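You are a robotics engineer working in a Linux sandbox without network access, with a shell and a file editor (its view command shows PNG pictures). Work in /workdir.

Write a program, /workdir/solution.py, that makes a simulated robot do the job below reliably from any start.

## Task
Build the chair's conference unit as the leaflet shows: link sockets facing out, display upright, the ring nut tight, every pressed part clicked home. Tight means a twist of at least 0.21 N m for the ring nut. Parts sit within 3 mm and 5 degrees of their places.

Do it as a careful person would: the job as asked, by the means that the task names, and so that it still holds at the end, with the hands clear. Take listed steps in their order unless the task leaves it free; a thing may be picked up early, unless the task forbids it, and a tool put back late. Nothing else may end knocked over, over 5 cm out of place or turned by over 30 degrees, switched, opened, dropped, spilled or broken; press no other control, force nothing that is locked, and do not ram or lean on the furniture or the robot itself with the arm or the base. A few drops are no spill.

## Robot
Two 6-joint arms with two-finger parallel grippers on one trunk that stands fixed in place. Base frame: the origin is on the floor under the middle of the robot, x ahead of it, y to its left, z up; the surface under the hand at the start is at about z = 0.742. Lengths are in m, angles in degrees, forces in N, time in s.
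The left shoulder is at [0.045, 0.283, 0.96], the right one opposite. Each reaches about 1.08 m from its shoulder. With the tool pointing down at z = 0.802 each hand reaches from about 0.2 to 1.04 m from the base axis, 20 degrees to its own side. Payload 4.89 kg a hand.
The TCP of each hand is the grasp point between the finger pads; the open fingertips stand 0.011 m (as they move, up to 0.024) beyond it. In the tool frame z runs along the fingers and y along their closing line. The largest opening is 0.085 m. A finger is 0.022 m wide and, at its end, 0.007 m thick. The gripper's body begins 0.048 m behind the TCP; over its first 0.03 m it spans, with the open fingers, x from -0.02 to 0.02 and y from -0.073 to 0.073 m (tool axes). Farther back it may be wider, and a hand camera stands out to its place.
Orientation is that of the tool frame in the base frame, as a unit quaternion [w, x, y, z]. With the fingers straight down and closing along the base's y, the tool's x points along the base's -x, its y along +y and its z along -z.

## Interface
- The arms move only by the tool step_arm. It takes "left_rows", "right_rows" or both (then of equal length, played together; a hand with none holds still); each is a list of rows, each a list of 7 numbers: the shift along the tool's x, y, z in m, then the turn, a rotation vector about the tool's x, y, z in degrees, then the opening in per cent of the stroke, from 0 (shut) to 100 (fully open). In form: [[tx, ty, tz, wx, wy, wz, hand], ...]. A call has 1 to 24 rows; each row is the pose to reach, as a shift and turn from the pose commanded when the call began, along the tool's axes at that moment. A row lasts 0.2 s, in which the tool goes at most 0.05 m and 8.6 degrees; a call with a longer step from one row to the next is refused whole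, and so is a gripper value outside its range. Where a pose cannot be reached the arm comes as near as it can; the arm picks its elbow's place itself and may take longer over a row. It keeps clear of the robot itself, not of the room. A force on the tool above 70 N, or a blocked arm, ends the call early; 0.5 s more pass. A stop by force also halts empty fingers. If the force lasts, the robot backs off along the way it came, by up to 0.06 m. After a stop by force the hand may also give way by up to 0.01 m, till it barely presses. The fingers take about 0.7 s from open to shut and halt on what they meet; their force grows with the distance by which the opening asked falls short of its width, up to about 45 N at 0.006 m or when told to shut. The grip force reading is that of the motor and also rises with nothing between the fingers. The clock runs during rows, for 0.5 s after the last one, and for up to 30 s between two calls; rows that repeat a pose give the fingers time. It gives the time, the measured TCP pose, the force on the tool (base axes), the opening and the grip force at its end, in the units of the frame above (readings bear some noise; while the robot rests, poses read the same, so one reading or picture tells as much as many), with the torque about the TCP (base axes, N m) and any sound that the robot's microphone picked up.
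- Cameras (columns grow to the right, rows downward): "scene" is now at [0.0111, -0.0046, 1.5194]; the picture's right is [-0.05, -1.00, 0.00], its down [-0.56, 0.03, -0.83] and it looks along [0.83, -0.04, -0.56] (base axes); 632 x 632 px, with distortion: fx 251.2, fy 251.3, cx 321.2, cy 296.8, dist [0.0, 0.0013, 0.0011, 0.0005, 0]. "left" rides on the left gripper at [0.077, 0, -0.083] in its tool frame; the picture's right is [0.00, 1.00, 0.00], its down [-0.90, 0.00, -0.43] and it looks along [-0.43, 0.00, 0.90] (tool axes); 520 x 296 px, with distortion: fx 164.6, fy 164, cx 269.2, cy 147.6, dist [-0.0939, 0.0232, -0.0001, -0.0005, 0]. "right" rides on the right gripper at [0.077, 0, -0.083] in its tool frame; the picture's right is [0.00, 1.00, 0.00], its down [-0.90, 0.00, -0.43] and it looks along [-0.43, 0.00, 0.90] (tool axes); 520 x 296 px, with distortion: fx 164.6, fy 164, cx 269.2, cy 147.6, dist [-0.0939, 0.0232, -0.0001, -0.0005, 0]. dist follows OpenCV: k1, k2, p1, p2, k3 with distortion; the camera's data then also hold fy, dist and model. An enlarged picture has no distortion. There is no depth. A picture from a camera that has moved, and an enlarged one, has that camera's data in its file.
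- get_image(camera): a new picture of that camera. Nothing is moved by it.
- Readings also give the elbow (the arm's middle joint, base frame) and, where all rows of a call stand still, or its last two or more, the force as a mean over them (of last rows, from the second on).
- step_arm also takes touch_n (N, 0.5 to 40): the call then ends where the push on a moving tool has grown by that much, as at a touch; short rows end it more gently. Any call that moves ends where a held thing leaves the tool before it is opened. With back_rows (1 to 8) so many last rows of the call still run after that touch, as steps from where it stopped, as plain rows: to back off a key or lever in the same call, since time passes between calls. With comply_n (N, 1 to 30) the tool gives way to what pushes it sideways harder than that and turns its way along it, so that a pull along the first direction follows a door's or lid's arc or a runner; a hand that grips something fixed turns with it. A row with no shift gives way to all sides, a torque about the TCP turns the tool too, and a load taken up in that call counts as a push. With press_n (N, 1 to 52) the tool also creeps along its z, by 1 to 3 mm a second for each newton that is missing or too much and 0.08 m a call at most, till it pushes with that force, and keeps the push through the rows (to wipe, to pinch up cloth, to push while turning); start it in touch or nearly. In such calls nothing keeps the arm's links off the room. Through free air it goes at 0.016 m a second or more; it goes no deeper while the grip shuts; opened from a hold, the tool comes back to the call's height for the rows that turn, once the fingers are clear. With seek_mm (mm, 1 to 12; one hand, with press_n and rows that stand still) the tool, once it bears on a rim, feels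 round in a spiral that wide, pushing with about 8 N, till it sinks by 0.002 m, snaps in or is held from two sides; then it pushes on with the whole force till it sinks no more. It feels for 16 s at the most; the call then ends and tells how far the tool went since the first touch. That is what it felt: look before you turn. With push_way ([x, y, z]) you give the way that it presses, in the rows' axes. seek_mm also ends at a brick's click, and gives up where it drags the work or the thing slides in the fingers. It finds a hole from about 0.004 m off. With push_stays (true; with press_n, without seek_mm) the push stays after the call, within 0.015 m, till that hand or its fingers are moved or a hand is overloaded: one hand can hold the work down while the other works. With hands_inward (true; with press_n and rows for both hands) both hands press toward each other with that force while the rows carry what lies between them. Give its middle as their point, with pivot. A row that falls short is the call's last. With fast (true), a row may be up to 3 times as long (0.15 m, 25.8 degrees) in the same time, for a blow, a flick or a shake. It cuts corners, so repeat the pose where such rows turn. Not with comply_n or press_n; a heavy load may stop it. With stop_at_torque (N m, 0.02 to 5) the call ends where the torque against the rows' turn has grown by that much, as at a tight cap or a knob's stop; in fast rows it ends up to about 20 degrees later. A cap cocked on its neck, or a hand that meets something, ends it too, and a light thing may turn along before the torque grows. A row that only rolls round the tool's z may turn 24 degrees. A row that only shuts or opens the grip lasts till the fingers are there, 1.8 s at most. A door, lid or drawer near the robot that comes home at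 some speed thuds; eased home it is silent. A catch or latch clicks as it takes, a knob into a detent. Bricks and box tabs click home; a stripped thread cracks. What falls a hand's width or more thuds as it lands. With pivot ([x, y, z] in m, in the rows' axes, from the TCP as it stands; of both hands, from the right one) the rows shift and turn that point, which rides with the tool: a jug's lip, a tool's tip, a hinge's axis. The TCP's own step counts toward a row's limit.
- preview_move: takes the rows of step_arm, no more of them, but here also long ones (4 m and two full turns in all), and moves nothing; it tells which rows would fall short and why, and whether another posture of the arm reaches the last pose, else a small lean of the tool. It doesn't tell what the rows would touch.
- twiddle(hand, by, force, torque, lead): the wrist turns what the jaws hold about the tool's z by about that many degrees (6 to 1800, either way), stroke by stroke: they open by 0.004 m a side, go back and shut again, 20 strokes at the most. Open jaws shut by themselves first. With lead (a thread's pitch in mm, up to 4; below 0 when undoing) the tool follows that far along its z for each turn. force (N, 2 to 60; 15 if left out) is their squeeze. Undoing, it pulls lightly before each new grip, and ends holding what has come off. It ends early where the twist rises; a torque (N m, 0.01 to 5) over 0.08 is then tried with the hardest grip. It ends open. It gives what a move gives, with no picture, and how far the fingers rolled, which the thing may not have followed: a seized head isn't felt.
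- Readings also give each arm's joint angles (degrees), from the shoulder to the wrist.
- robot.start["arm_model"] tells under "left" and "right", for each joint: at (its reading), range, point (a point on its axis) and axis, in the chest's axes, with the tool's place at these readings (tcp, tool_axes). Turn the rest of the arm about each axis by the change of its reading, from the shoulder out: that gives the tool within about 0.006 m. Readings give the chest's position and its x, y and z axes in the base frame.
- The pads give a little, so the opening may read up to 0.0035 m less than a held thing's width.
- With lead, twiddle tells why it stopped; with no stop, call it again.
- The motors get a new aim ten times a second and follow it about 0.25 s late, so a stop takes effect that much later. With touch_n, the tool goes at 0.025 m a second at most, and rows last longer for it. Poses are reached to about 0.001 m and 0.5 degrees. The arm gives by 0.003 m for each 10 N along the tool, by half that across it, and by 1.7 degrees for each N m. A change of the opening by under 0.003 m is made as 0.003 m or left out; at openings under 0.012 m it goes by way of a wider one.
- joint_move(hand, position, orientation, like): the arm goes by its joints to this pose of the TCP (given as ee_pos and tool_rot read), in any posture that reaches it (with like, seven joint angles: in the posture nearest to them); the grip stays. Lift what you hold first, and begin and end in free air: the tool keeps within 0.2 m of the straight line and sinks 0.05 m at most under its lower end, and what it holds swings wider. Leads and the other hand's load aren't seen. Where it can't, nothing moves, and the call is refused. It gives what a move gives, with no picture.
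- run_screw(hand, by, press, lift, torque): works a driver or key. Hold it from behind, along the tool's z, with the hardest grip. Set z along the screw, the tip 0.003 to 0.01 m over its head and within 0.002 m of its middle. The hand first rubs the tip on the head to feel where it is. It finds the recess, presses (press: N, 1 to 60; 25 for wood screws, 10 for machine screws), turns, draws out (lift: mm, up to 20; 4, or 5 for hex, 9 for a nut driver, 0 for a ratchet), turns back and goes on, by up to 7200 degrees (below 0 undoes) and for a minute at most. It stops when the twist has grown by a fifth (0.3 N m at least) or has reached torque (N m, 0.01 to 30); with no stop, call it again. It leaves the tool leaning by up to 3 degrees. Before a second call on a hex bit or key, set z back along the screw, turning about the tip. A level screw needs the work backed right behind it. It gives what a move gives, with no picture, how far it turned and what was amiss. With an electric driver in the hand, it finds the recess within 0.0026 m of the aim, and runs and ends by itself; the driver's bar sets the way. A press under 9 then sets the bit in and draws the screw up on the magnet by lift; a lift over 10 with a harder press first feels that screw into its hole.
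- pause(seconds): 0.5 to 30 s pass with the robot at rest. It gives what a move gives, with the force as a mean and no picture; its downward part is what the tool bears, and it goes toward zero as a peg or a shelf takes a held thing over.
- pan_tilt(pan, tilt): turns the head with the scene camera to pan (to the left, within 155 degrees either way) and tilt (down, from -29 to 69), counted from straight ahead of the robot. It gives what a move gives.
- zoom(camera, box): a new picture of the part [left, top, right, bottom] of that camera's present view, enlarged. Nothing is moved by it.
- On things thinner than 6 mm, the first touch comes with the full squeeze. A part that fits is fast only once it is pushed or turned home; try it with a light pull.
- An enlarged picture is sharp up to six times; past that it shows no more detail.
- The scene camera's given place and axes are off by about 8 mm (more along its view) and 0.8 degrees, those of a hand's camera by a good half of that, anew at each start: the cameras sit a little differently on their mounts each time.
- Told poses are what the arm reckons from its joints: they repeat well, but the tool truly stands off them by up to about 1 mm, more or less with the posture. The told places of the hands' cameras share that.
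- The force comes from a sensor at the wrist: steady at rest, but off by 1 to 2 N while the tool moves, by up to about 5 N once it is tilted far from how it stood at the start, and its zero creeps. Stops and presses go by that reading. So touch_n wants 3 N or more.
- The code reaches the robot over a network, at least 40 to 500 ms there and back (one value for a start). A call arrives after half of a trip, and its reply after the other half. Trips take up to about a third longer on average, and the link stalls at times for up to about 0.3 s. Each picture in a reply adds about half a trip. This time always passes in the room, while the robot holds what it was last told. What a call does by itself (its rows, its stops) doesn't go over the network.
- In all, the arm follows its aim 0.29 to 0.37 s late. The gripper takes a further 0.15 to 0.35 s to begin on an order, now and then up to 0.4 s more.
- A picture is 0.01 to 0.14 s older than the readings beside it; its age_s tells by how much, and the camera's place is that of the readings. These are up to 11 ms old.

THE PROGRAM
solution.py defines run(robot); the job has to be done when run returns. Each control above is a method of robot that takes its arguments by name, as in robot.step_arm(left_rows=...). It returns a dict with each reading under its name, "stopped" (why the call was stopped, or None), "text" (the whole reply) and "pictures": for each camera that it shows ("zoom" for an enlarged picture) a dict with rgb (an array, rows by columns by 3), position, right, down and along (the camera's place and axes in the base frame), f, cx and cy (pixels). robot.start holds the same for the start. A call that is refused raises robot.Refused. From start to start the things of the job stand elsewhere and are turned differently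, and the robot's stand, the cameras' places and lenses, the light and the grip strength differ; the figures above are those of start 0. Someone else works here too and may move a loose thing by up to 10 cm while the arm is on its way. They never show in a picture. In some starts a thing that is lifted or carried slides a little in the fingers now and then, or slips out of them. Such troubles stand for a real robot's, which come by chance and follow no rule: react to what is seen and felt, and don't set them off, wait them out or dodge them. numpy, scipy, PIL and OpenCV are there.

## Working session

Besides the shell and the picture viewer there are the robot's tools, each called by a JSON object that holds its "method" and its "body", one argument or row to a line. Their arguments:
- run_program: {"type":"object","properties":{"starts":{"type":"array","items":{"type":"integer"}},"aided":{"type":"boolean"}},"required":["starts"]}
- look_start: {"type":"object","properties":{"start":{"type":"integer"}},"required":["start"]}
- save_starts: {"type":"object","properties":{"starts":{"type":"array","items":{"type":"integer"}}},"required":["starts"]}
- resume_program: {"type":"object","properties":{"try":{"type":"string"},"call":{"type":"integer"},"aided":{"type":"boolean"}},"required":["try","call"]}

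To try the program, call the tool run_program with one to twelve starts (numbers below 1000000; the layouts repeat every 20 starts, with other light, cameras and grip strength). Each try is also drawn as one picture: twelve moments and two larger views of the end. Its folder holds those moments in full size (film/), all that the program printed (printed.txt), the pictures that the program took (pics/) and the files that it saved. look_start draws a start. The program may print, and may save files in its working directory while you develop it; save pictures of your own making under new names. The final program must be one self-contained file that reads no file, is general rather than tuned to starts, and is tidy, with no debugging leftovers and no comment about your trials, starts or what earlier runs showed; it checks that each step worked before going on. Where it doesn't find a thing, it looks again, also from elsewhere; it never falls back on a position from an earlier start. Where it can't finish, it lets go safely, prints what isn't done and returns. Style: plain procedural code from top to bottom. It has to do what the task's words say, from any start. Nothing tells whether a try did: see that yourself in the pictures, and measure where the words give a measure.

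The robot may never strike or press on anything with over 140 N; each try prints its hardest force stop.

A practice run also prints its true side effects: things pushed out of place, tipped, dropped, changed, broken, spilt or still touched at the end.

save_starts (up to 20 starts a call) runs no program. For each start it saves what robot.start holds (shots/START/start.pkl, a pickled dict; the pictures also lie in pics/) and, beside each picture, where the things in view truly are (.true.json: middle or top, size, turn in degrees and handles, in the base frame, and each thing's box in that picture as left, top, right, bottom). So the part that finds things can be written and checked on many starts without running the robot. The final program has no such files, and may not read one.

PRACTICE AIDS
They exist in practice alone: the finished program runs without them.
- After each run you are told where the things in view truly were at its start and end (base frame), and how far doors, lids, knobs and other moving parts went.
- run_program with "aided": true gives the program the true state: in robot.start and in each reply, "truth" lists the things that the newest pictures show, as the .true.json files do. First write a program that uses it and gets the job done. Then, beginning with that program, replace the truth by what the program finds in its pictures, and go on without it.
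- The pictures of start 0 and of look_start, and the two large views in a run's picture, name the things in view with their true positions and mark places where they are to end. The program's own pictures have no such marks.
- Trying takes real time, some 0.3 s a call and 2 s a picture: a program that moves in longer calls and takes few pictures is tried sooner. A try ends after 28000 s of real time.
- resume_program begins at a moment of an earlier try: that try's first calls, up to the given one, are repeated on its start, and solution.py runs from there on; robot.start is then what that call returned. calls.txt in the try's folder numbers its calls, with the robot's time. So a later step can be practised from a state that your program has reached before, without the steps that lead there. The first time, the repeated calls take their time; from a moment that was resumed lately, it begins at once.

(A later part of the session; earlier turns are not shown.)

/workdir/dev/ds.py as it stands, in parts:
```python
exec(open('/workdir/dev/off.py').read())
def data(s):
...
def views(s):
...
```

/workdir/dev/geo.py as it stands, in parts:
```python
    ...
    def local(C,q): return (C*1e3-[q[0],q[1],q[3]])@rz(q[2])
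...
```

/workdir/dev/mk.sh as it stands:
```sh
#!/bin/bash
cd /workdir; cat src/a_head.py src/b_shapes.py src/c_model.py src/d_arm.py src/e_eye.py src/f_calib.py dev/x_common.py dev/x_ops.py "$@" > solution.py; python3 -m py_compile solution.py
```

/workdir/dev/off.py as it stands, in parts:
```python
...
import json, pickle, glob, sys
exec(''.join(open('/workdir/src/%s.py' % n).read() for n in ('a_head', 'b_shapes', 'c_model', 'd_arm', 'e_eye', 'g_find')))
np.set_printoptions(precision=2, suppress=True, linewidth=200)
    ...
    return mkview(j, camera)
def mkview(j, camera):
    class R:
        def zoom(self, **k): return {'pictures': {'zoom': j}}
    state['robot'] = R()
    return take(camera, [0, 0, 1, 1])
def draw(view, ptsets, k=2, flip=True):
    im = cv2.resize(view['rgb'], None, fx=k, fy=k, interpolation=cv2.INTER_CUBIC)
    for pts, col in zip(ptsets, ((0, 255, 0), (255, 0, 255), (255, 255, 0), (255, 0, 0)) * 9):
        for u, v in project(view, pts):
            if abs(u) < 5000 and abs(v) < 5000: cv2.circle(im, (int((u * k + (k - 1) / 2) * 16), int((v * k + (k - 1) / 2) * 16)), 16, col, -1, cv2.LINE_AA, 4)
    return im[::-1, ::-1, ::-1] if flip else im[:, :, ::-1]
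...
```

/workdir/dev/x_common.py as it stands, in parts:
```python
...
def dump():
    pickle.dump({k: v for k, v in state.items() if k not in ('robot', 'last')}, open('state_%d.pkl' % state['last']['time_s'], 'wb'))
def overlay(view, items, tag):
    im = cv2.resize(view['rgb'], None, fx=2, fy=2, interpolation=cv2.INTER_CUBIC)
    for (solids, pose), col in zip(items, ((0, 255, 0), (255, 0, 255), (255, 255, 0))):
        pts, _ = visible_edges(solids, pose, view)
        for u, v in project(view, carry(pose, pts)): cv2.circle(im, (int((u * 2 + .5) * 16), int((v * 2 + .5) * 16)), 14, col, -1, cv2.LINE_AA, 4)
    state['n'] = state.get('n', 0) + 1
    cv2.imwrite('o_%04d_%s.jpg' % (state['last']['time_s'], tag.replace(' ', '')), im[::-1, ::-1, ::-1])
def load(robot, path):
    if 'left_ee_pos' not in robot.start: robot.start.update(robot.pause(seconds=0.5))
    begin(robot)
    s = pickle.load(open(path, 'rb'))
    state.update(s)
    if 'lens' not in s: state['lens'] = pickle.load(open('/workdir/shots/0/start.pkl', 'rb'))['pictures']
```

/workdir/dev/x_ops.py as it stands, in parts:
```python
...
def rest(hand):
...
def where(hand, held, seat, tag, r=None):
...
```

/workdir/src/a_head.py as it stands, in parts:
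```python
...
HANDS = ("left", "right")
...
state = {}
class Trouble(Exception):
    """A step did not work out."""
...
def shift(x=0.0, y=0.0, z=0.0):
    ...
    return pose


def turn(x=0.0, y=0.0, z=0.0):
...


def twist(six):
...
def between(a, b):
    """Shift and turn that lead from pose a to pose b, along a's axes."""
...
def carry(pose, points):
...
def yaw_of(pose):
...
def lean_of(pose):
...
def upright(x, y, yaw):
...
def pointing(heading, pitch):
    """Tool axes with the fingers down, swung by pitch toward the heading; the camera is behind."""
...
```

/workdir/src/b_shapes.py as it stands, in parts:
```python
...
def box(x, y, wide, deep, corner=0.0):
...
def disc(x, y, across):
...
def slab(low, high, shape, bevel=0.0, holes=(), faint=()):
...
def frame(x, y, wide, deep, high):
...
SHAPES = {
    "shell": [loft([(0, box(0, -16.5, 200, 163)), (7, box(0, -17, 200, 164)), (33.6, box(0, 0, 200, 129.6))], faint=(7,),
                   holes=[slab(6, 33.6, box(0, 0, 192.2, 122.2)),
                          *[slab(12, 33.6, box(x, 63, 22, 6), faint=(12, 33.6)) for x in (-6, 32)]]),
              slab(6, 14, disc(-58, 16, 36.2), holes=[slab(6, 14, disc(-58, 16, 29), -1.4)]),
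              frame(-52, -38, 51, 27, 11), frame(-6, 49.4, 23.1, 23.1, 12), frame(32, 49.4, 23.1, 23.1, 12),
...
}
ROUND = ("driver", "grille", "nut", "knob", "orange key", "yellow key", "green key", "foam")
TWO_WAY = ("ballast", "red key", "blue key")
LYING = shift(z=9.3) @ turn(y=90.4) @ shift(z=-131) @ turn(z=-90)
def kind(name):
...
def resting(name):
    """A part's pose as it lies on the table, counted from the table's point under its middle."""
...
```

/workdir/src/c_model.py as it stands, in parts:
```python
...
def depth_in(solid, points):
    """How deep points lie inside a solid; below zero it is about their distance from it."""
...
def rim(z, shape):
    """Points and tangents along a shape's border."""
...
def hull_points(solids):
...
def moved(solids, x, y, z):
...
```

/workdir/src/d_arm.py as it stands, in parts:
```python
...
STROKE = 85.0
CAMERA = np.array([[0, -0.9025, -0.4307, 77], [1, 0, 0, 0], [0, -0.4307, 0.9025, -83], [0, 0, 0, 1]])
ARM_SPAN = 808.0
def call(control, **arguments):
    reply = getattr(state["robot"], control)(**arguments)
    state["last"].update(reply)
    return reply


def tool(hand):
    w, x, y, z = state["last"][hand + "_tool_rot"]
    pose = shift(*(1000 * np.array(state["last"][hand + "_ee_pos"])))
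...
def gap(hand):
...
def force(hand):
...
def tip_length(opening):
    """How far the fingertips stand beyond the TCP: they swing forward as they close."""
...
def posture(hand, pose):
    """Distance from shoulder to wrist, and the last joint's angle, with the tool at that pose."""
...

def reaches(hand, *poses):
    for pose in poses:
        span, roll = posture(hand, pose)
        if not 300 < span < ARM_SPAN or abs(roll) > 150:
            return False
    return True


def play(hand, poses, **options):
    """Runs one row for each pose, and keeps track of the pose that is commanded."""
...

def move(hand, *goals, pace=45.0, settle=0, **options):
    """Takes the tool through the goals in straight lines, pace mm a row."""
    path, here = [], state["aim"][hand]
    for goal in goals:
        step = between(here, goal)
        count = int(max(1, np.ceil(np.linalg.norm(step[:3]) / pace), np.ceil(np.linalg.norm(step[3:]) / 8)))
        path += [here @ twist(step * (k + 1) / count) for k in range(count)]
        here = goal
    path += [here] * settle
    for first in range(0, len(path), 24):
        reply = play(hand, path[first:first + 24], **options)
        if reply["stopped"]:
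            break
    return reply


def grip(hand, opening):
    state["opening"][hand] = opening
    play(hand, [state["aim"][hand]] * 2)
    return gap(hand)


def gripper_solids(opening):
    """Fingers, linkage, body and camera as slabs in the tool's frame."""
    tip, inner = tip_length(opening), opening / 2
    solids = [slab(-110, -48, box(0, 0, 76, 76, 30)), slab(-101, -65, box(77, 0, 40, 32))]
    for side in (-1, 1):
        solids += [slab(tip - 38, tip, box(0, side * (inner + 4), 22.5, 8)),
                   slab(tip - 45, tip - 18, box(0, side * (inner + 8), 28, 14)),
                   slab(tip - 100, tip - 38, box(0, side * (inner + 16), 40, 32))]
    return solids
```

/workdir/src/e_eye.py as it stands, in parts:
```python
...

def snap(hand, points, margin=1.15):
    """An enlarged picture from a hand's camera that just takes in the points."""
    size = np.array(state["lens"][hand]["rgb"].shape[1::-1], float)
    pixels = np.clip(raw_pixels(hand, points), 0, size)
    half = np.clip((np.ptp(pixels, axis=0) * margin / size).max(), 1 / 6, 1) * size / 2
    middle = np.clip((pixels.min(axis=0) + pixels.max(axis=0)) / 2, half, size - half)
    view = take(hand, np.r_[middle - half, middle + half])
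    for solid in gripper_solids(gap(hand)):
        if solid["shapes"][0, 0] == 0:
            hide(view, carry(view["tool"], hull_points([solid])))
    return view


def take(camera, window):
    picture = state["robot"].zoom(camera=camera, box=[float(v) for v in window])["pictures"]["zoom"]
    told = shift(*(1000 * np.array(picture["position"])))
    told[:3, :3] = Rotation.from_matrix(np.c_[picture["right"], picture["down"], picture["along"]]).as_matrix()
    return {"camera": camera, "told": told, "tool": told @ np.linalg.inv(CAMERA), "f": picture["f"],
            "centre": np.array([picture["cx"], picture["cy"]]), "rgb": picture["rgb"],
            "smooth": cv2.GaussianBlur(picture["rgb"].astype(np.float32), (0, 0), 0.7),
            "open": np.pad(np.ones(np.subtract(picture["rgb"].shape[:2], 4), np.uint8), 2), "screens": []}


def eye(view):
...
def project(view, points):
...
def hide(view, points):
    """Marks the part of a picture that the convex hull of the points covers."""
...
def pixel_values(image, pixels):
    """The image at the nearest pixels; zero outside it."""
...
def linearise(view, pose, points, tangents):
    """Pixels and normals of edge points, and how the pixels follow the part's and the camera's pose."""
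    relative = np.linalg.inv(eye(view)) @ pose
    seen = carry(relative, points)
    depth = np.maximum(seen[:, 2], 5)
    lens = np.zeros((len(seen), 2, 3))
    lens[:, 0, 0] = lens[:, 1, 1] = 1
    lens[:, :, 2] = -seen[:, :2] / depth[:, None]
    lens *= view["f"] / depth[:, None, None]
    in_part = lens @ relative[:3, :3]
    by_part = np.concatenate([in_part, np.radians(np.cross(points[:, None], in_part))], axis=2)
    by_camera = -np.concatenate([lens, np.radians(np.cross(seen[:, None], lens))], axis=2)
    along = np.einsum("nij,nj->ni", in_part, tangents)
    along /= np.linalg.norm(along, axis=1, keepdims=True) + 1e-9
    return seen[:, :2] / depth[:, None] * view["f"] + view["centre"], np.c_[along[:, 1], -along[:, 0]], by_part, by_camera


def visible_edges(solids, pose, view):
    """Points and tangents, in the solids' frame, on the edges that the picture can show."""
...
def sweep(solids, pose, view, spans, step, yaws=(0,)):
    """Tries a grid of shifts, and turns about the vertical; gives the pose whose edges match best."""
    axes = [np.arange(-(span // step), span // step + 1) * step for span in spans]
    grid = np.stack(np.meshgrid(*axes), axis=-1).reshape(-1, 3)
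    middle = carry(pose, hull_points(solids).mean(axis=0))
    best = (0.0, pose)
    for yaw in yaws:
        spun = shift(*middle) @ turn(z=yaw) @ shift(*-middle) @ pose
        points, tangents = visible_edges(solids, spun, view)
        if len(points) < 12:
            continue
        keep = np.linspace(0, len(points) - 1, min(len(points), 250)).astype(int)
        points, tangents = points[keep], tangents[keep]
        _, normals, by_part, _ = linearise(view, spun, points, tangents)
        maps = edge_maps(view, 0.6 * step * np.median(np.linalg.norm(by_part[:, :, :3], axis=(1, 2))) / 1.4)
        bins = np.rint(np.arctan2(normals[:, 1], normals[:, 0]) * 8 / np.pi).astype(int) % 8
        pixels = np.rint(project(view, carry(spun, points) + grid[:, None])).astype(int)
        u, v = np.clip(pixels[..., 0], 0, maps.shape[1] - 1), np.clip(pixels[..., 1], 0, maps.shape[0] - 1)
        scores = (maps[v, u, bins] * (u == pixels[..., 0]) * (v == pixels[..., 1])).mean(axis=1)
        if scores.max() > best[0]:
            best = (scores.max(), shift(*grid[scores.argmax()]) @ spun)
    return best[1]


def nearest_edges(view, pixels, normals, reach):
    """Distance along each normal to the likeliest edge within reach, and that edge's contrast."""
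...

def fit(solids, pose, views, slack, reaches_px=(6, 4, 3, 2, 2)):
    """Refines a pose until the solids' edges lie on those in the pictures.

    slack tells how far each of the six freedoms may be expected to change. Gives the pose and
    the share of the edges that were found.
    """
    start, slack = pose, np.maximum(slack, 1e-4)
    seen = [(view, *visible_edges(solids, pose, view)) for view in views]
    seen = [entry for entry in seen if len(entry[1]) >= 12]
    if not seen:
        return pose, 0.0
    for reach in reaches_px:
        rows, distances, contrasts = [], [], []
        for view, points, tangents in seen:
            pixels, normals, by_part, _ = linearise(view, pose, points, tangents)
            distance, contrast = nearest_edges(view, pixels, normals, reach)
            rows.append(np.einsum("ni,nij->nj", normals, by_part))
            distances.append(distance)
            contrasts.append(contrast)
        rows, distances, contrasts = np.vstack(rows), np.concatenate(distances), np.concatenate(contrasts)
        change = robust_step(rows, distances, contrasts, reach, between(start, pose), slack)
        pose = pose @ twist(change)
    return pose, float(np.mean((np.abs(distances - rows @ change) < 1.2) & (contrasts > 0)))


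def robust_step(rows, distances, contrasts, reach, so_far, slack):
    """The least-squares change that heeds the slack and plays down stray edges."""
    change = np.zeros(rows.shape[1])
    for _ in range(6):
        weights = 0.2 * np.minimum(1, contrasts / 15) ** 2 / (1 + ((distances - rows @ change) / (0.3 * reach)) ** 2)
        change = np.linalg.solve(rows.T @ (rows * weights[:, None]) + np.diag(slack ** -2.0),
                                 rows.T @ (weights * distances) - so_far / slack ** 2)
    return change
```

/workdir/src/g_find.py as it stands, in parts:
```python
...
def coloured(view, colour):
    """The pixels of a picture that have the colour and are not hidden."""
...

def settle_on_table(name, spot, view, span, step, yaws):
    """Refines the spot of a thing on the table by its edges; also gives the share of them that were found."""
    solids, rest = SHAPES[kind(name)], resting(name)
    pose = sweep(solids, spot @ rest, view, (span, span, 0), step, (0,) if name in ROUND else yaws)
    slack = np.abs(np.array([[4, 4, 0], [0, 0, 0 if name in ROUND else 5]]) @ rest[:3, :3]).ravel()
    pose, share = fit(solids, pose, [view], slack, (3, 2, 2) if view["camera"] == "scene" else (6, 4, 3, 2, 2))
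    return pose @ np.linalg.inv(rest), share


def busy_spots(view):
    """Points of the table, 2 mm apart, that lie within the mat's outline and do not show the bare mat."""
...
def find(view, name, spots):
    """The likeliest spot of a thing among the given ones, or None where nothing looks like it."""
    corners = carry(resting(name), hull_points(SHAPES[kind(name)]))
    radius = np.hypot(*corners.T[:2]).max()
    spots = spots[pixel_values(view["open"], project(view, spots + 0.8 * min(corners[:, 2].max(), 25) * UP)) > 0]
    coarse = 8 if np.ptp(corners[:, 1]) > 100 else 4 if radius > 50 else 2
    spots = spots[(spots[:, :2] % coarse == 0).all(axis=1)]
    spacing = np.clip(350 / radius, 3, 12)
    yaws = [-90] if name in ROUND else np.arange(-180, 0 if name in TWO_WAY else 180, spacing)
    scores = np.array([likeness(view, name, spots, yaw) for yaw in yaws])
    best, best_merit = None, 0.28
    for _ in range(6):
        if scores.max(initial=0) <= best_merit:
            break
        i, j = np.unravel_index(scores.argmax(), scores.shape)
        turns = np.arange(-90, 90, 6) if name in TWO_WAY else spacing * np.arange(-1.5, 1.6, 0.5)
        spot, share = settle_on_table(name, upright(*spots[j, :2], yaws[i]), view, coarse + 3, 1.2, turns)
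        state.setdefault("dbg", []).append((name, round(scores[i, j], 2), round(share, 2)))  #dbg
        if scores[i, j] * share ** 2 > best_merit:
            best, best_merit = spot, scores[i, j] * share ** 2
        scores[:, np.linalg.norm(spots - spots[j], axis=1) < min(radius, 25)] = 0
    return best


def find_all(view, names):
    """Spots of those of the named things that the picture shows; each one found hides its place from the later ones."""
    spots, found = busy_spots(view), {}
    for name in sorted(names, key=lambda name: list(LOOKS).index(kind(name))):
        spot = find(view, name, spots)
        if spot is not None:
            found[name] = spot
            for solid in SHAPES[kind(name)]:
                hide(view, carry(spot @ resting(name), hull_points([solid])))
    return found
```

```bash
cd /workdir; python3 - <<'EOF'
s=open('src/d_arm.py').read()
s=s.replace('''    state["last"].update(reply)
    return reply
''','''    state["last"].update(reply)
    sounds = " ".join(line for line in reply["text"].splitlines() if line.startswith("heard"))
    state["clicked"] |= "snap" in sounds or "click" in sounds
    if sounds or reply["stopped"]: log("!", sounds, reply["stopped"])  #dbg
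    return reply
''')
s=s.replace('''def reaches(hand, *poses):
    for pose in poses:
        span, roll = posture(hand, pose)
        if not 300 < span < ARM_SPAN or abs(roll) > 150:
            return False
    return True
''','''def strain(hand, pose):
    """How awkward a pose is for the arm; infinite where it is out of reach."""
    span, roll = posture(hand, pose)
    if not 330 < span < ARM_SPAN or abs(roll) > 135:
        return np.inf
    return max(0, span - 765) / 15 + (roll / 70) ** 2


def drawn_in(hand, pose):
    """The pose, shifted toward the shoulder until the arm reaches it."""
    inward = np.r_[(state["shoulder"][hand] - pose[:3, 3])[:2], 0]
    while posture(hand, pose)[0] > ARM_SPAN:
        pose = shift(*(3 * inward / np.linalg.norm(inward))) @ pose
    return pose


def azimuth_to(hand, point):
    way = point[:2] - state["shoulder"][hand][:2]
    return np.degrees(np.arctan2(way[1], way[0]))
''')
a=s.index('def move('); b=s.index('def grip(')
s=s[:a]+'''def move(hand, *goals, pace=45.0, settle=0, **options):
    """Takes the tool through the goals in straight lines, pace mm a row."""
    path, here = [], state["aim"][hand]
    for goal in goals:
        step = between(here, goal)
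        count = int(max(1, np.ceil(np.linalg.norm(step[:3]) / pace), np.ceil(np.linalg.norm(step[3:]) / 8)))
        path += [here @ twist(step * (k + 1) / count) for k in range(count)]
        here = goal
    path += [here] * settle
    for first in range(0, len(path), 24):
        stopped = play(hand, path[first:first + 24], **options)["stopped"]
        if stopped:
            raise Trouble(f"the {hand} arm was stopped: {stopped}")


def arrive(hand, *goals, pace=45.0):
    """A move that ends at rest in free air, where the force reading is zeroed."""
    move(hand, *goals, pace=pace, settle=3)
    error = between(state["aim"][hand], tool(hand))
    if np.abs(error).max() > 2:
        log("off aim", error)  #dbg
        state["aim"][hand] = tool(hand)
        move(hand, goals[-1], settle=3)
        error = between(state["aim"][hand], tool(hand))
    if np.abs(error).max() > 3:
        state["aim"][hand] = tool(hand)
        raise Trouble(f"the {hand} arm fell short")
    state["aim"][hand] = state["aim"][hand] @ twist(0.3 * error)
    state["tare"] = force(hand)


def travel(hand, goal):
    """Goes to a pose by way of a point between, which is as high as the higher end and nearer to the robot."""
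    here = state["aim"][hand]
    (x0, y0, z0), (x1, y1, z1) = here[:3, 3], goal[:3, 3]
    headings = []
    for pose in (here, goal):
        ahead = azimuth_to(hand, pose[:3, 3])
        headings.append(ahead + (np.degrees(np.arctan2(-pose[0, 1], pose[1, 1])) - ahead + 180) % 360 - 180)
    start, end = turn(z=-headings[0]) @ here, turn(z=-headings[1]) @ goal
    halfway = turn(z=np.mean(headings)) @ start @ twist(between(start, end) / 2)
    halfway[:3, 3] = (x0 + x1) / 2 - 0.1 * abs(y1 - y0), (y0 + y1) / 2, max(z0, z1)
    arrive(hand, drawn_in(hand, halfway), drawn_in(hand, goal))


def rise(hand, height):
    """Lifts the fingertips to at least that height above the table, straight up at first."""
    here = state["aim"][hand]
    lift = state["table"] + height + 25 - here[2, 3]
    if lift > 0:
        move(hand, shift(z=min(lift, 25)) @ here, drawn_in(hand, shift(z=lift) @ here), pace=25)


def park(hand):
    """Takes an arm out to its side, clear of the other one and of the head's view."""
    side = 1 if hand == "left" else -1
    place = shift(380, side * 640, 1030) @ pointing(side * 30, 0)
    if np.linalg.norm(between(place, state["aim"][hand])) > 10:
        rise(hand, 335 if "gooseneck" in state["built"] else 80)
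        travel(hand, place)


def use(hand):
    park("left" if hand == "right" else "right")


'''+s[b:]
s=s.replace('''                   slab(tip - 100, tip - 38, box(0, side * (inner + 16), 40, 32))]''','''                   slab(tip - 100, tip - 38, box(0, side * (inner + 12), 40, 24)),
                   slab(tip - 100, tip - 44, box(0, side * (inner + 28), 28, 18))]''')
s=s.replace('''    state["opening"][hand] = opening
    play(hand, [state["aim"][hand]] * 2)
    return gap(hand)''','''    state["opening"][hand] = opening
    play(hand, [state["aim"][hand]] * 2)''')
open('src/d_arm.py','w').write(s)
EOF
git init -q . 2>/dev/null; mv src/f_calib.py old/; mv src/g_find.py src/f_find.py; sed -i "s/'g_find'/'f_find', 'g_look', 'h_plan'/" dev/off.py
cat > src/g_look.py <<'EOF'
# ---------------------------------------------------------------- looking at the work

def unit_solids():
    """The shell with the parts that are built in."""
    return SHAPES["shell"] + [solid for name in state["built"] for solid in moved(SHAPES[kind(name)], *SEATS[name])]


def overview():
    """With both arms parked, a wide and sharp picture of the table, joined from four enlargements."""
    for hand in HANDS:
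        park(hand)
    lens = state["lens"]["scene"]
    half = 0.235 * lens["f"]
    middles = np.clip(lens["cx"] + lens["f"] * np.array([-0.675, -0.225, 0.225, 0.675]), half, lens["rgb"].shape[1] - half)
    tiles = [enlarged("scene", [u - half, lens["cy"] - half, u + half, lens["cy"] + half]) for u in middles]
    first, (high, wide, _) = tiles[0], tiles[0]["rgb"].shape
    joined = np.zeros((high, int(first["cx"] + (wide - tiles[-1]["cx"]) * first["f"] / tiles[-1]["f"]), 3), np.uint8)
    for tile in tiles:
        k = first["f"] / tile["f"]
        placing = np.array([[k, 0, first["cx"] - k * tile["cx"]], [0, k, first["cy"] - k * tile["cy"]]])
        cv2.warpAffine(tile["rgb"], placing, joined.shape[1::-1], joined, cv2.INTER_CUBIC, cv2.BORDER_TRANSPARENT)
    return view_of("scene", dict(first, rgb=joined))


def viewpoint(target, heading, pitch, distance):
    """A tool pose from which the camera sees the target clear of the fingers."""
    pose = pointing(heading, pitch)
    pose[:3, 3] = target - carry(pose @ CAMERA, [0, -0.2 * distance, distance])
    return pose


def sighting(view, pose):
    """The shell's edge points and where a picture shows them."""
    points, _ = visible_edges(SHAPES["shell"], pose, view)
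    return view, points, project(view, carry(pose, points))


def solve_mount(camera, sightings, slack):
    """Finds how a camera sits on its mount, and the shell's pose, from sightings that must agree; gives the misfit in pixels."""
    shell = state["where"]["shell"]

    def misfit(x):
        state["mount"][camera] = twist(x[:6] * slack[:6])
        state["where"]["shell"] = shell @ shift(*(x[6:9] * slack[6:9])) @ turn(z=x[9] * slack[9])
        return np.concatenate([(project(view, carry(state["where"]["shell"], points)) - pixels).ravel() * 3 / np.sqrt(len(points))
                               for view, points, pixels in sightings] + [x])

    return np.sqrt((misfit(least_squares(misfit, np.zeros(10)).x)[:-10] ** 2).sum() / 9 / len(sightings))


def calibrate(hand):
    """Looks at the shell from five sides to find the hand camera's true place and the table's height."""
    use(hand)
    solids, shell = SHAPES["shell"], state["where"]["shell"]
    ahead, sightings = azimuth_to(hand, shell[:3, 3]), []
    for heading, pitch, distance in ((0, 0, 270), (80, 0, 250), (0, 28, 270), (-80, 0, 250), (0, -18, 250)):
        travel(hand, viewpoint(shell[:3, 3], ahead + heading, pitch, distance))
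        view = snap(hand, carry(shell, hull_points(solids)), 12 if sightings else 35)
        pose = sweep(solids, shell, view, (24, 24, 12) if sightings else (39, 39, 27), 3, (-2, 0, 2))
        pose, share = fit(solids, pose, view, [8, 8, 8, 2, 2, 3], (4, 3, 2, 2, 2))
        log("cal", between(shell, pose), share)  #dbg
        if share > 0.6:
            shell = shell if sightings else shift(*pose[:3, 3]) @ turn(z=yaw_of(pose))
            sightings.append(sighting(view, pose))
        elif not sightings:
            raise Trouble("the shell is not where it was seen")
    misfit = solve_mount(hand, sightings, [6, 6, 10, 0.6, 0.6, 0.6, 50, 50, 30, 20])
    log("CAL", hand, between(np.eye(4), state["mount"][hand]), misfit, state["where"]["shell"][:3, 3], yaw_of(state["where"]["shell"]))  #dbg
    if len(sightings) < 4 or misfit > 1.2:
        state["mount"][hand] = np.eye(4)
        raise Trouble("the views of the shell do not agree")
    state["heights"][hand] = state["where"]["shell"][2, 3]


def get_bearings():
    """Finds the shell, calibrates the three cameras on it, and finds the other things."""
    state["mount"]["scene"] = np.eye(4)
    view = overview()
    shell = find(view, "shell", busy_spots(view))
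    if shell is None:
        raise Trouble("the shell was not found")
    state["where"]["shell"], _ = fit(SHAPES["shell"], shell, view, [15, 15, 15, 0, 0, 2], (4, 3, 2, 2, 2))
    from_head = sighting(view, state["where"]["shell"])
    for hand in HANDS:
        if hand not in state["heights"]:
            calibrate(hand)
    state["table"] = np.mean(list(state["heights"].values()))
    solve_mount("scene", [from_head], [6, 6, 10, 0.6, 0.6, 0.6, 0.1, 0.1, 0.1, 0.02])
    note_things(view)


def note_things(view):
    """Notes where a picture shows the leaflet and the parts that are not built in yet."""
    for solid in unit_solids():
        hide(view, carry(state["where"]["shell"], hull_points([solid])))
    state["where"] = {name: pose for name, pose in state["where"].items() if name not in SEATS}
    state["where"].update(find_all(view, ["leaflet"] + [name for name in SEATS if name not in state["built"]]))
    state["overview"] = view
    log_things(view)  #dbg


def look_again():
    """Finds the unit and the loose things anew, since any of them may have been moved."""
    view, solids = overview(), unit_solids()
    shell, share = fit(solids, state["where"]["shell"], view, [3, 3, 0, 0, 0, 2], (3, 2, 2))
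    if share < 0.55:
        shell = sweep(solids, state["where"]["shell"], view, (130, 130, 0), 3, np.arange(-45, 46, 3))
        shell, share = fit(solids, shell, view, [4, 4, 0, 0, 0, 3], (4, 3, 2, 2))
    log("again: unit", between(state["where"]["shell"], shell), share)  #dbg
    if share < 0.45:
        raise Trouble("the unit was not found")
    state["where"]["shell"] = shell
    note_things(view)


def measure_unit(hand, screens=()):
    """Measures the unit's pose from where the hand is."""
    solids, before = unit_solids(), state["where"]["shell"]
    view = snap(hand, carry(before, hull_points(SHAPES["shell"])), 0)
    view["screens"] += screens
    shell, share = fit(solids, before, view, [2, 2, 1, 0.1, 0.1, 1])
    if share < 0.5:
        other = fit(solids, sweep(solids, before, view, (16, 16, 0), 1.5, np.arange(-9, 10, 1.5)), view, [2, 2, 1, 0.1, 0.1, 1])
        shell, share = other if other[1] > share + 0.1 else (shell, share)
    log("unit", between(before, shell), share); overlay(view, [(solids, shell)], "unit")  #dbg
    if share < 0.33:
        raise Trouble("the unit is not where it was seen")
    state["where"]["shell"] = shell


def seat_of(name):
    return state["where"]["shell"] @ shift(*SEATS[name])


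def measure_seated(hand, name):
    """How a part lies, counted from its seat; None where it is not seen there."""
    measure_unit(hand)
    solids, seat = SHAPES[kind(name)], seat_of(name)
    view = snap(hand, carry(seat, hull_points(solids[:2])), 10)
    view["screens"].append((unit_solids(), state["where"]["shell"]))
    pose = sweep(solids, seat @ shift(z=3), view, (0.5, 0.5, 5), 0.5)
    pose, share = fit(solids, pose, view, [0.5, 0.5, 3, 2, 2, 0 if name in ANY_WAY else 2])
    log("SEATED", name, between(seat, pose), share, true_seat(name)); overlay(view, [(solids, pose)], "seated" + name)  #dbg
    return between(seat, pose) if share > 0.4 else None


EOF
cat > src/h_plan.py <<'EOF'
# ---------------------------------------------------------------- choosing hand and grasp

# Where a part is held: x, y, the fingertips' height, and its width for each way that the hand may face.
GRASPS = {
    "driver": (0, 0, 12, {0: 45}),
    "ballast": (0, 0, 7.5, {0: 48, 90: 26}),
    "socket": (0, 0, 7.5, {0: 22, 180: 22}),
    "board": (0, 21, 12.6, {0: 28, 180: 28}),
    "display": (0, 0, 3, {0: 76, 90: 42, -90: 42}),
    "cover": (-17.5, 14, 7, {0: 36.5, 180: 36.5}),
    "grille": (0, 0, 5.5, {0: 54.5}),
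    "nut": (0, 0, 1.5, {0: 29.5}),
    "knob": (0, 0, 2, {0: 20}),
    "red key": (0, 0, 1.5, {0: 44, 90: 18}),
    "blue key": (0, 0, 1.5, {0: 24, 90: 18}),
    "orange key": (0, 0, 1.5, {0: 17}),
    "yellow key": (0, 0, 1.5, {0: 17}),
    "green key": (0, 0, 1.5, {0: 17}),
    "gooseneck": (0, 0, 18, {0: 20.3}),
    "foam": (0, 0, 12, {0: 26}),
}


def grasp_pose(name, facing, pitch):
    """The tool's pose in a part's frame; a leaning hand is set so that its pads still cover the part's middle."""
    x, y, low, widths = GRASPS[kind(name)]
    sine, cosine = np.sin(np.radians(pitch)), np.cos(np.radians(pitch))
    ahead = {"socket": -1.5, "cover": 0, "gooseneck": 9.5 - 11 * cosine}.get(kind(name), 11 * sine)
    return (shift(x, y) @ turn(z=facing) @ shift(0, ahead, low + 11 * sine) @ pointing(90, pitch)
            @ shift(z=-tip_length(widths[facing])))


def cloud(solids):
    """Points all over the solids' skins."""
    found = []
    for solid in solids:
        corners = hull_points([solid])
        axes = [np.linspace(a, b, int(np.clip((b - a) / 3, 3, 30))) for a, b in zip(corners.min(axis=0), corners.max(axis=0))]
        points = np.vstack([np.stack(np.meshgrid(*axes), axis=-1).reshape(-1, 3)]
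                           + [rim(piece["z"][-1], piece["shapes"][-1])[:, :3] for piece in (solid, *solid["holes"])])
        found.append(points[np.abs(depth_in(solid, points) - 3.4) < 3.6])
    return np.vstack(found)


def obstacles(but, near):
    """Points on the unit and on the loose things around a place."""
    points = [carry(pose, cloud(unit_solids() if name == "shell" else SHAPES[kind(name)]))
              for name, pose in state["where"].items() if name != but]
    points = np.vstack(points)
    return points[np.linalg.norm(points[:, :2] - near[:2, 3], axis=1) < 230]


def clearance(pose, opening, points):
    """How far the hand stays from the points, and all of it but the fingertips from the table."""
    solids = gripper_solids(opening) + [slab(-300, -110, disc(0, 0, 110))]
    points = local(pose, points)
    points = points[(points[:, 2] < 35) & (np.abs(points[:, 1]) < 100) & (points[:, 0] > -65)]
    nearest = min(-depth_in(solid, points).max(initial=-10) for solid in solids)
    return min(nearest, carry(pose, hull_points(solids[:2]))[:, 2].min() - state["table"] - 5)


def holds(name, pose, spare):
    """For each hand, facing and pitch that can hold the part at the pose: a cost, and the best of its like poses."""
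    spins = np.arange(0, 360, 15) if name in ANY_WAY else (0, 180) if name in TWO_WAY else (0,)
    poses = [pose @ turn(z=spin) for spin in (spins if lean_of(pose) < 45 else (0,))]
    points, found = obstacles(name, pose), {}
    for hand in HANDS:
        for facing, width in GRASPS[kind(name)][3].items():
            for pitch in range(40, 61, 5) if name == "gooseneck" else range(0, 46, 5):
                grasp, best = grasp_pose(name, facing, pitch), np.inf
                costs = [strain(hand, like @ grasp) + (pitch / 20) ** 2 + 2 * (facing != 0) for like in poses]
                for i in np.argsort(costs):
                    if costs[i] >= best:
                        break
                    room = clearance(poses[i] @ grasp, min(width + spare, STROKE), points)
                    cost = costs[i] + 3 * max(0, spare / 2 - room) ** 2 / spare
                    if room > 0.3 and cost < best:
                        best, found[hand, facing, pitch] = cost, (cost, poses[i])
    return found


def best_way(starts, ends):
    """The cheapest hold that serves at both ends: hand, facing, pitch and the part's two poses; else None."""
    shared = [key for key in starts if key in ends]
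    if not shared:
        return None
    key = min(shared, key=lambda key: starts[key][0] + ends[key][0])
    return (*key, starts[key][1], ends[key][1])


def free_spots(name):
    """Poses for a part on bare mat, those that both arms reach most easily first."""
    radius = np.hypot(*carry(resting(name), hull_points(SHAPES[kind(name)])).T[:2]).max() + 30
    patch = np.vstack([rim(0, disc(0, 0, 2 * r))[:, :3] for r in np.arange(5, radius, 8)])
    view = state["overview"]
    spots = [(x, y) for x in range(480, 900, 30) for y in range(-360, 600, 30)
             if pixel_values(coloured(view, "mat"), project(view, carry(upright(x, y, 0), patch))).mean() > 0.985]
    spots.sort(key=lambda spot: max(np.linalg.norm(state["shoulder"][hand][:2] - spot) for hand in HANDS))
    return [upright(x, y, yaw) @ resting(name) for x, y in spots[:24:2] for yaw in (-90, -125, -55)]


def way_by_table(name):
    """A way to a spot on the mat from which the part can be taken to its seat."""
    starts, ends = holds(name, state["where"][name], OPEN_TO_TAKE), holds(name, seat_of(name), OPEN_TO_LEAVE)
    for spot in free_spots(name) if starts and ends else ():
        halts = holds(name, spot, OPEN_TO_TAKE)
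        if best_way(starts, halts) and best_way(halts, ends):
            return best_way(starts, halts)
    raise Trouble(f"no hand can take the {name} to its seat")


EOF
python3 - <<'EOF'
s=open('/workdir/src/h_plan.py').read()
s=s.replace('''    "foam": (0, 0, 12, {0: 26}),
}
''','''    "foam": (0, 0, 12, {0: 26}),
}
OPEN_TO_TAKE, OPEN_TO_LEAVE = 12, 5
''')
open('/workdir/src/h_plan.py','w').write(s)
s=open('/workdir/src/b_shapes.py').read()
s=s.replace('''TWO_WAY =''','''ANY_WAY = ROUND + ("gooseneck",)
TWO_WAY =''').replace('''ROUND = ("driver"''','''# The parts in the leaflet's order, with their seats in the shell's frame.
SEATS = {
    "driver": (-58, 16, 6), "ballast": (-52, -38, 6), "socket 1": (-6, 49.4, 6), "socket 2": (32, 49.4, 6),
    "board": (40, -17, 13), "display": (40, 4, 25), "cover": (0, 0, 29), "grille": (-58, 16, 37), "nut": (74, 44, 42),
    "knob": (-8, 46, 42.5), "red key": (64, -41, 42.5), "blue key": (14, -41, 42.5), "orange key": (-24, -41, 42.5),
    "yellow key": (-52, -41, 42.5), "green key": (-80, -41, 42.5), "gooseneck": (74, 44, 41), "foam": (74, 44, 274.5),
}
ROUND = ("driver"''')
open('/workdir/src/b_shapes.py','w').write(s)
s=open('/workdir/src/e_eye.py').read()
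s=s.replace('''def snap(hand, points, margin=1.15):
    """An enlarged picture from a hand's camera that just takes in the points."""
''','''def snap(hand, points, margin):
    """An enlarged picture from a hand's camera that takes in the points and a margin around them."""
    points = (points[:, None] + margin * np.vstack([np.eye(3), -np.eye(3)])).reshape(-1, 3)
''').replace("np.ptp(pixels, axis=0) * margin / size","np.ptp(pixels, axis=0) / size")
s=s.replace("view = take(hand, np.r_[middle - half, middle + half])","view = view_of(hand, enlarged(hand, np.r_[middle - half, middle + half]))")
s=s.replace('''def take(camera, window):
    picture = state["robot"].zoom(camera=camera, box=[float(v) for v in window])["pictures"]["zoom"]
''','''def enlarged(camera, window):
    return state["robot"].zoom(camera=camera, box=[float(v) for v in window])["pictures"]["zoom"]


def view_of(camera, picture):
    """A picture with its camera's data, a mask of what is open to view, and the solids that screen other things."""
''')
a=s.index('def fit('); b=s.index('def robust_step')
s=s[:a]+'''def fit(solids, pose, view, slack, reaches=(6, 4, 3, 2, 2)):
    """Refines a pose until the solids' edges lie on those in the picture.

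    slack tells how far each of the six freedoms may be expected to change, reaches how many pixels
    far each round seeks. Gives the pose and the share of the edges that were found.
    """
    start, slack = pose, np.maximum(slack, 1e-4)
    points, tangents = visible_edges(solids, pose, view)
    if len(points) < 12:
        return pose, 0.0
    for reach in reaches:
        pixels, normals, follow = linearise(view, pose, points, tangents)
        distances, contrasts = nearest_edges(view, pixels, normals, reach)
        rows = np.einsum("ni,nij->nj", normals, follow)
        change = robust_step(rows, distances, contrasts, reach, between(start, pose), slack)
        pose = pose @ twist(change)
    return pose, float(np.mean((np.abs(distances - rows @ change) < 1.2) & (contrasts > 0)))


'''+s[b:]
s=s.replace('''how the pixels follow the part's and the camera's pose."""''','''how the pixels follow the part's pose."""''')
s=s.replace('''    by_camera = -np.concatenate([lens, np.radians(np.cross(seen[:, None], lens))], axis=2)
''','').replace(", by_part, by_camera",", follow").replace("by_part, _ =","follow =").replace("by_part","follow")
open('/workdir/src/e_eye.py','w').write(s)
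s=open('/workdir/src/f_find.py').read()
s=s.replace('''def settle_on_table(name, spot, view, span, step, yaws):
    """Refines the spot of a thing''','''def settle_on_table(name, pose, view, span, step, yaws):
    """Refines the pose of a thing''').replace('''    solids, rest = SHAPES[kind(name)], resting(name)
    pose = sweep(solids, spot @ rest,''','''    solids = SHAPES[kind(name)]
    pose = sweep(solids, pose,''').replace("@ rest[:3, :3]).ravel()","@ resting(name)[:3, :3]).ravel()").replace('''    pose, share = fit(solids, pose, [view], slack, (3, 2, 2) if view["camera"] == "scene" else (6, 4, 3, 2, 2))
    return pose @ np.linalg.inv(rest), share
''','''    return fit(solids, pose, view, slack, (3, 2, 2) if view["camera"] == "scene" else (6, 4, 3, 2, 2))
''').replace("spot, share = settle_on_table(name, upright(*spots[j, :2], yaws[i]), view","pose, share = settle_on_table(name, upright(*spots[j, :2], yaws[i]) @ resting(name), view").replace("best, best_merit = spot,","best, best_merit = pose,")
s=s.replace('''"""The likeliest spot of a thing among the given ones,''','''"""The likeliest pose of a thing at one of the spots,''').replace('"""Spots of those','"""Poses of those').replace('''        spot = find(view, name, spots)
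        if spot is not None:
            found[name] = spot
''','''        pose = find(view, name, spots)
        if pose is not None:
            found[name] = pose
''').replace("carry(spot @ resting(name), hull_points([solid]))","carry(pose, hull_points([solid]))")
open('/workdir/src/f_find.py','w').write(s)
s=open('/workdir/dev/off.py').read()
a=s.index('def mkview'); b=s.index('def draw')
s=s[:a]+'def mkview(j, camera): return view_of(camera, j)\ndef log(*a): pass\n'+s[b:]
open('/workdir/dev/off.py','w').write(s)
EOF
cat > dev/t15.py <<'EOF'
exec(open('/workdir/dev/ds.py').read())
import time, os
if not os.path.exists('/workdir/dev/where.pkl'):
    W={}
    for s in range(20,40):
        V,T=views(s); W[s]=find_all(V[0],['shell','leaflet']+list(SEATS))
    pickle.dump(W,open('/workdir/dev/where.pkl','wb'))
W=pickle.load(open('/workdir/dev/where.pkl','rb'))
print('  ',*['%-9s'%n[:9] for n in SEATS])
def fmt(w,n): return '%s%d%s'%(w[0][0],w[2],'f' if w[1] else '')+('%+d'%between(seat_of(n),w[4])[5].round() if n in ANY_WAY and w[4][2,3]>745 else '')
for s in map(int,sys.argv[1:]):
    V,T=views(s); state.update(where=dict(W[s]),built=[],overview=V[0]); out=[]; t0=time.time()
    for n in SEATS:
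        try:
            w=best_way(holds(n,state['where'][n],OPEN_TO_TAKE),holds(n,seat_of(n),OPEN_TO_LEAVE)); o=''
            if w is None:
                w=way_by_table(n); o=fmt(w,n)+'>'; state['where'][n]=w[4]
                w=best_way(holds(n,state['where'][n],OPEN_TO_TAKE),holds(n,seat_of(n),OPEN_TO_LEAVE))
            out.append(o+fmt(w,n))
        except Trouble: out.append('XX%d/%d'%(len(holds(n,state['where'][n],OPEN_TO_TAKE)),len(holds(n,seat_of(n),OPEN_TO_LEAVE))))
        del state['where'][n]; state['built'].append(n)
    print(s,*['%-9s'%o for o in out],'%.0fs'%(time.time()-t0),flush=True)
EOF
export OMP_NUM_THREADS=1 OPENBLAS_NUM_THREADS=1; python3 dev/t15.py 20; python3 dev/t15.py $(seq 21 29) > /tmp/a & python3 dev/t15.py $(seq 30 39) > /tmp/b; wait; tail -qn +2 /tmp/a /tmp/b
```

```text
   driver    ballast   socket 1  socket 2  board     display   cover     grille    nut       knob      red key   blue key  orange ke yellow ke green key gooseneck foam     
20 r20+60    r20       r20       r20       l5        l5        XX10/0    r20+60    r5+45     r15+45    r0        r5        r10+45    l10+60    l0+60     r40+45    r15+45    2s
21 r25+45    r25       r30       r25       l10       l10       XX6/0     l25+0     r15+30    r25+45    l0        r15       l15+0     r20+60    l5+60     r40+30    r25+30    2s
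22 r30+45    r25       r35       l20       l0        l0        XX10/0    l0+0      l5-15     l25+0     l0        r15       l0+0      l0+60     l0+60     r40+30    l20+0     2s
23 r30+45    r20       r20       r25       l5        l5        XX7/0     r20+45    r15+30    r25+45    r0        r10       r15+30    r15+60    l5-60     r40+30    r25+30    2s
24 r30+30    l20       l35       r30       l5        l5        XX9/0     l15-15    l15-15    r35+30    l0        r20       l0-15     l10-60    l0-60     l40-15    l25-30    2s
25 r20+45    r20       r30       l25       l0        l0        XX10/0    r20+30    r10+30    r20+30    r0        l5        l0-15     l0-60     l0-60     l40-15    r20+30    2s
26 r25+45    r20       r20       r20       l5        l5        XX10/0    r20+60    r10+45    r20+45    r0        r10       l10+0     r15+60    l0+60     l40+0     r20+45    2s
27 l25+15    l10       l20       l20       l0        l0        XX10/0    l0+0      l0+0      l0+0      l0        l0        l0+0      l0+60     l0+60     l40+0     l20+0     2s
28 r25+15    r20       r30       r25       l15       l15       XX10/0    l20-30    l20-45    r30+15    r15       r15       l0-45     l0-60     l5-60     l40-30    l35-45    2s
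29 r25+45    r25       r30       r25       l15       l15       XX9/0     l25+0     r15+30    l25+0     r5        l5        l5+0      l10+60    r25+60    r40+30    r25+45    2s
30 r15+45    r20       r15       r20       l15       l15       XX6/0     r15+45    r5+30     r15+30    r0        r0        r5+45     r5+60     r10+60    r40+30    r15+30    2s
31 r25+30    r25       r0>l10    r25       l5        l5        XX9/0     l20-15    l15-30    l10-15    r10       l0        l0-15     r20+45    l5-60     r40+15    r30+30    2s
32 r5>l15+15 l40       r5>l20    r25>l20   l10       l10       XX10/0    l25+0     r25+45    l25+0     r15       r25       l10+0     l5+60     l15+60    r40+30    r30+45    2s
33 r25+30    r20       r25       r30       l15       l15       XX9/0     r25+30    r20+30    r25+30    r5        l5        l5-15     l0-60     l15-60    r40+15    r30+30    2s
34 r20+45    r15       r20       r20       r5        l20       XX6/0     r20+45    r10+30    r20+30    r0        r5        r10+45    r10+60    r15+60    r40+30    r20+30    2s
35 r40+30    r35       l10       l30       l5        l5        XX10/0    l20+0     l15-15    l10+0     l0        l5        l0+0      l15-60    l10-60    r40+30    r35+30    2s
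36 r25+75    r5>l10    r15       r25       l15       l15       XX8/0     r25+75    r0+60     r15+60    r0        l10       l10+15    r20+60    l20+60    r40+60    r15+60    2s
37 l25+15    l0        l25       l20       l0        l0        XX10/0    l0+0      l0-15     l10+0     l0        l0        l0+0      l0+60     l0+60     l40-15    l15-15    2s
38 l30+15    l15       l20       r30>l20   l0        l0        XX10/0    l5-15     l10-15    l15-15    l5        l0        l0-15     l0-60     l0-60     l40-15    l25-15    2s
39 r25+30    r15       r25       r25       l20       l20       XX9/0     r25+30    r20+15    r25+30    r5        r10       r10+15    r15+45    l5-60     r40+15    r30+15    2s
```

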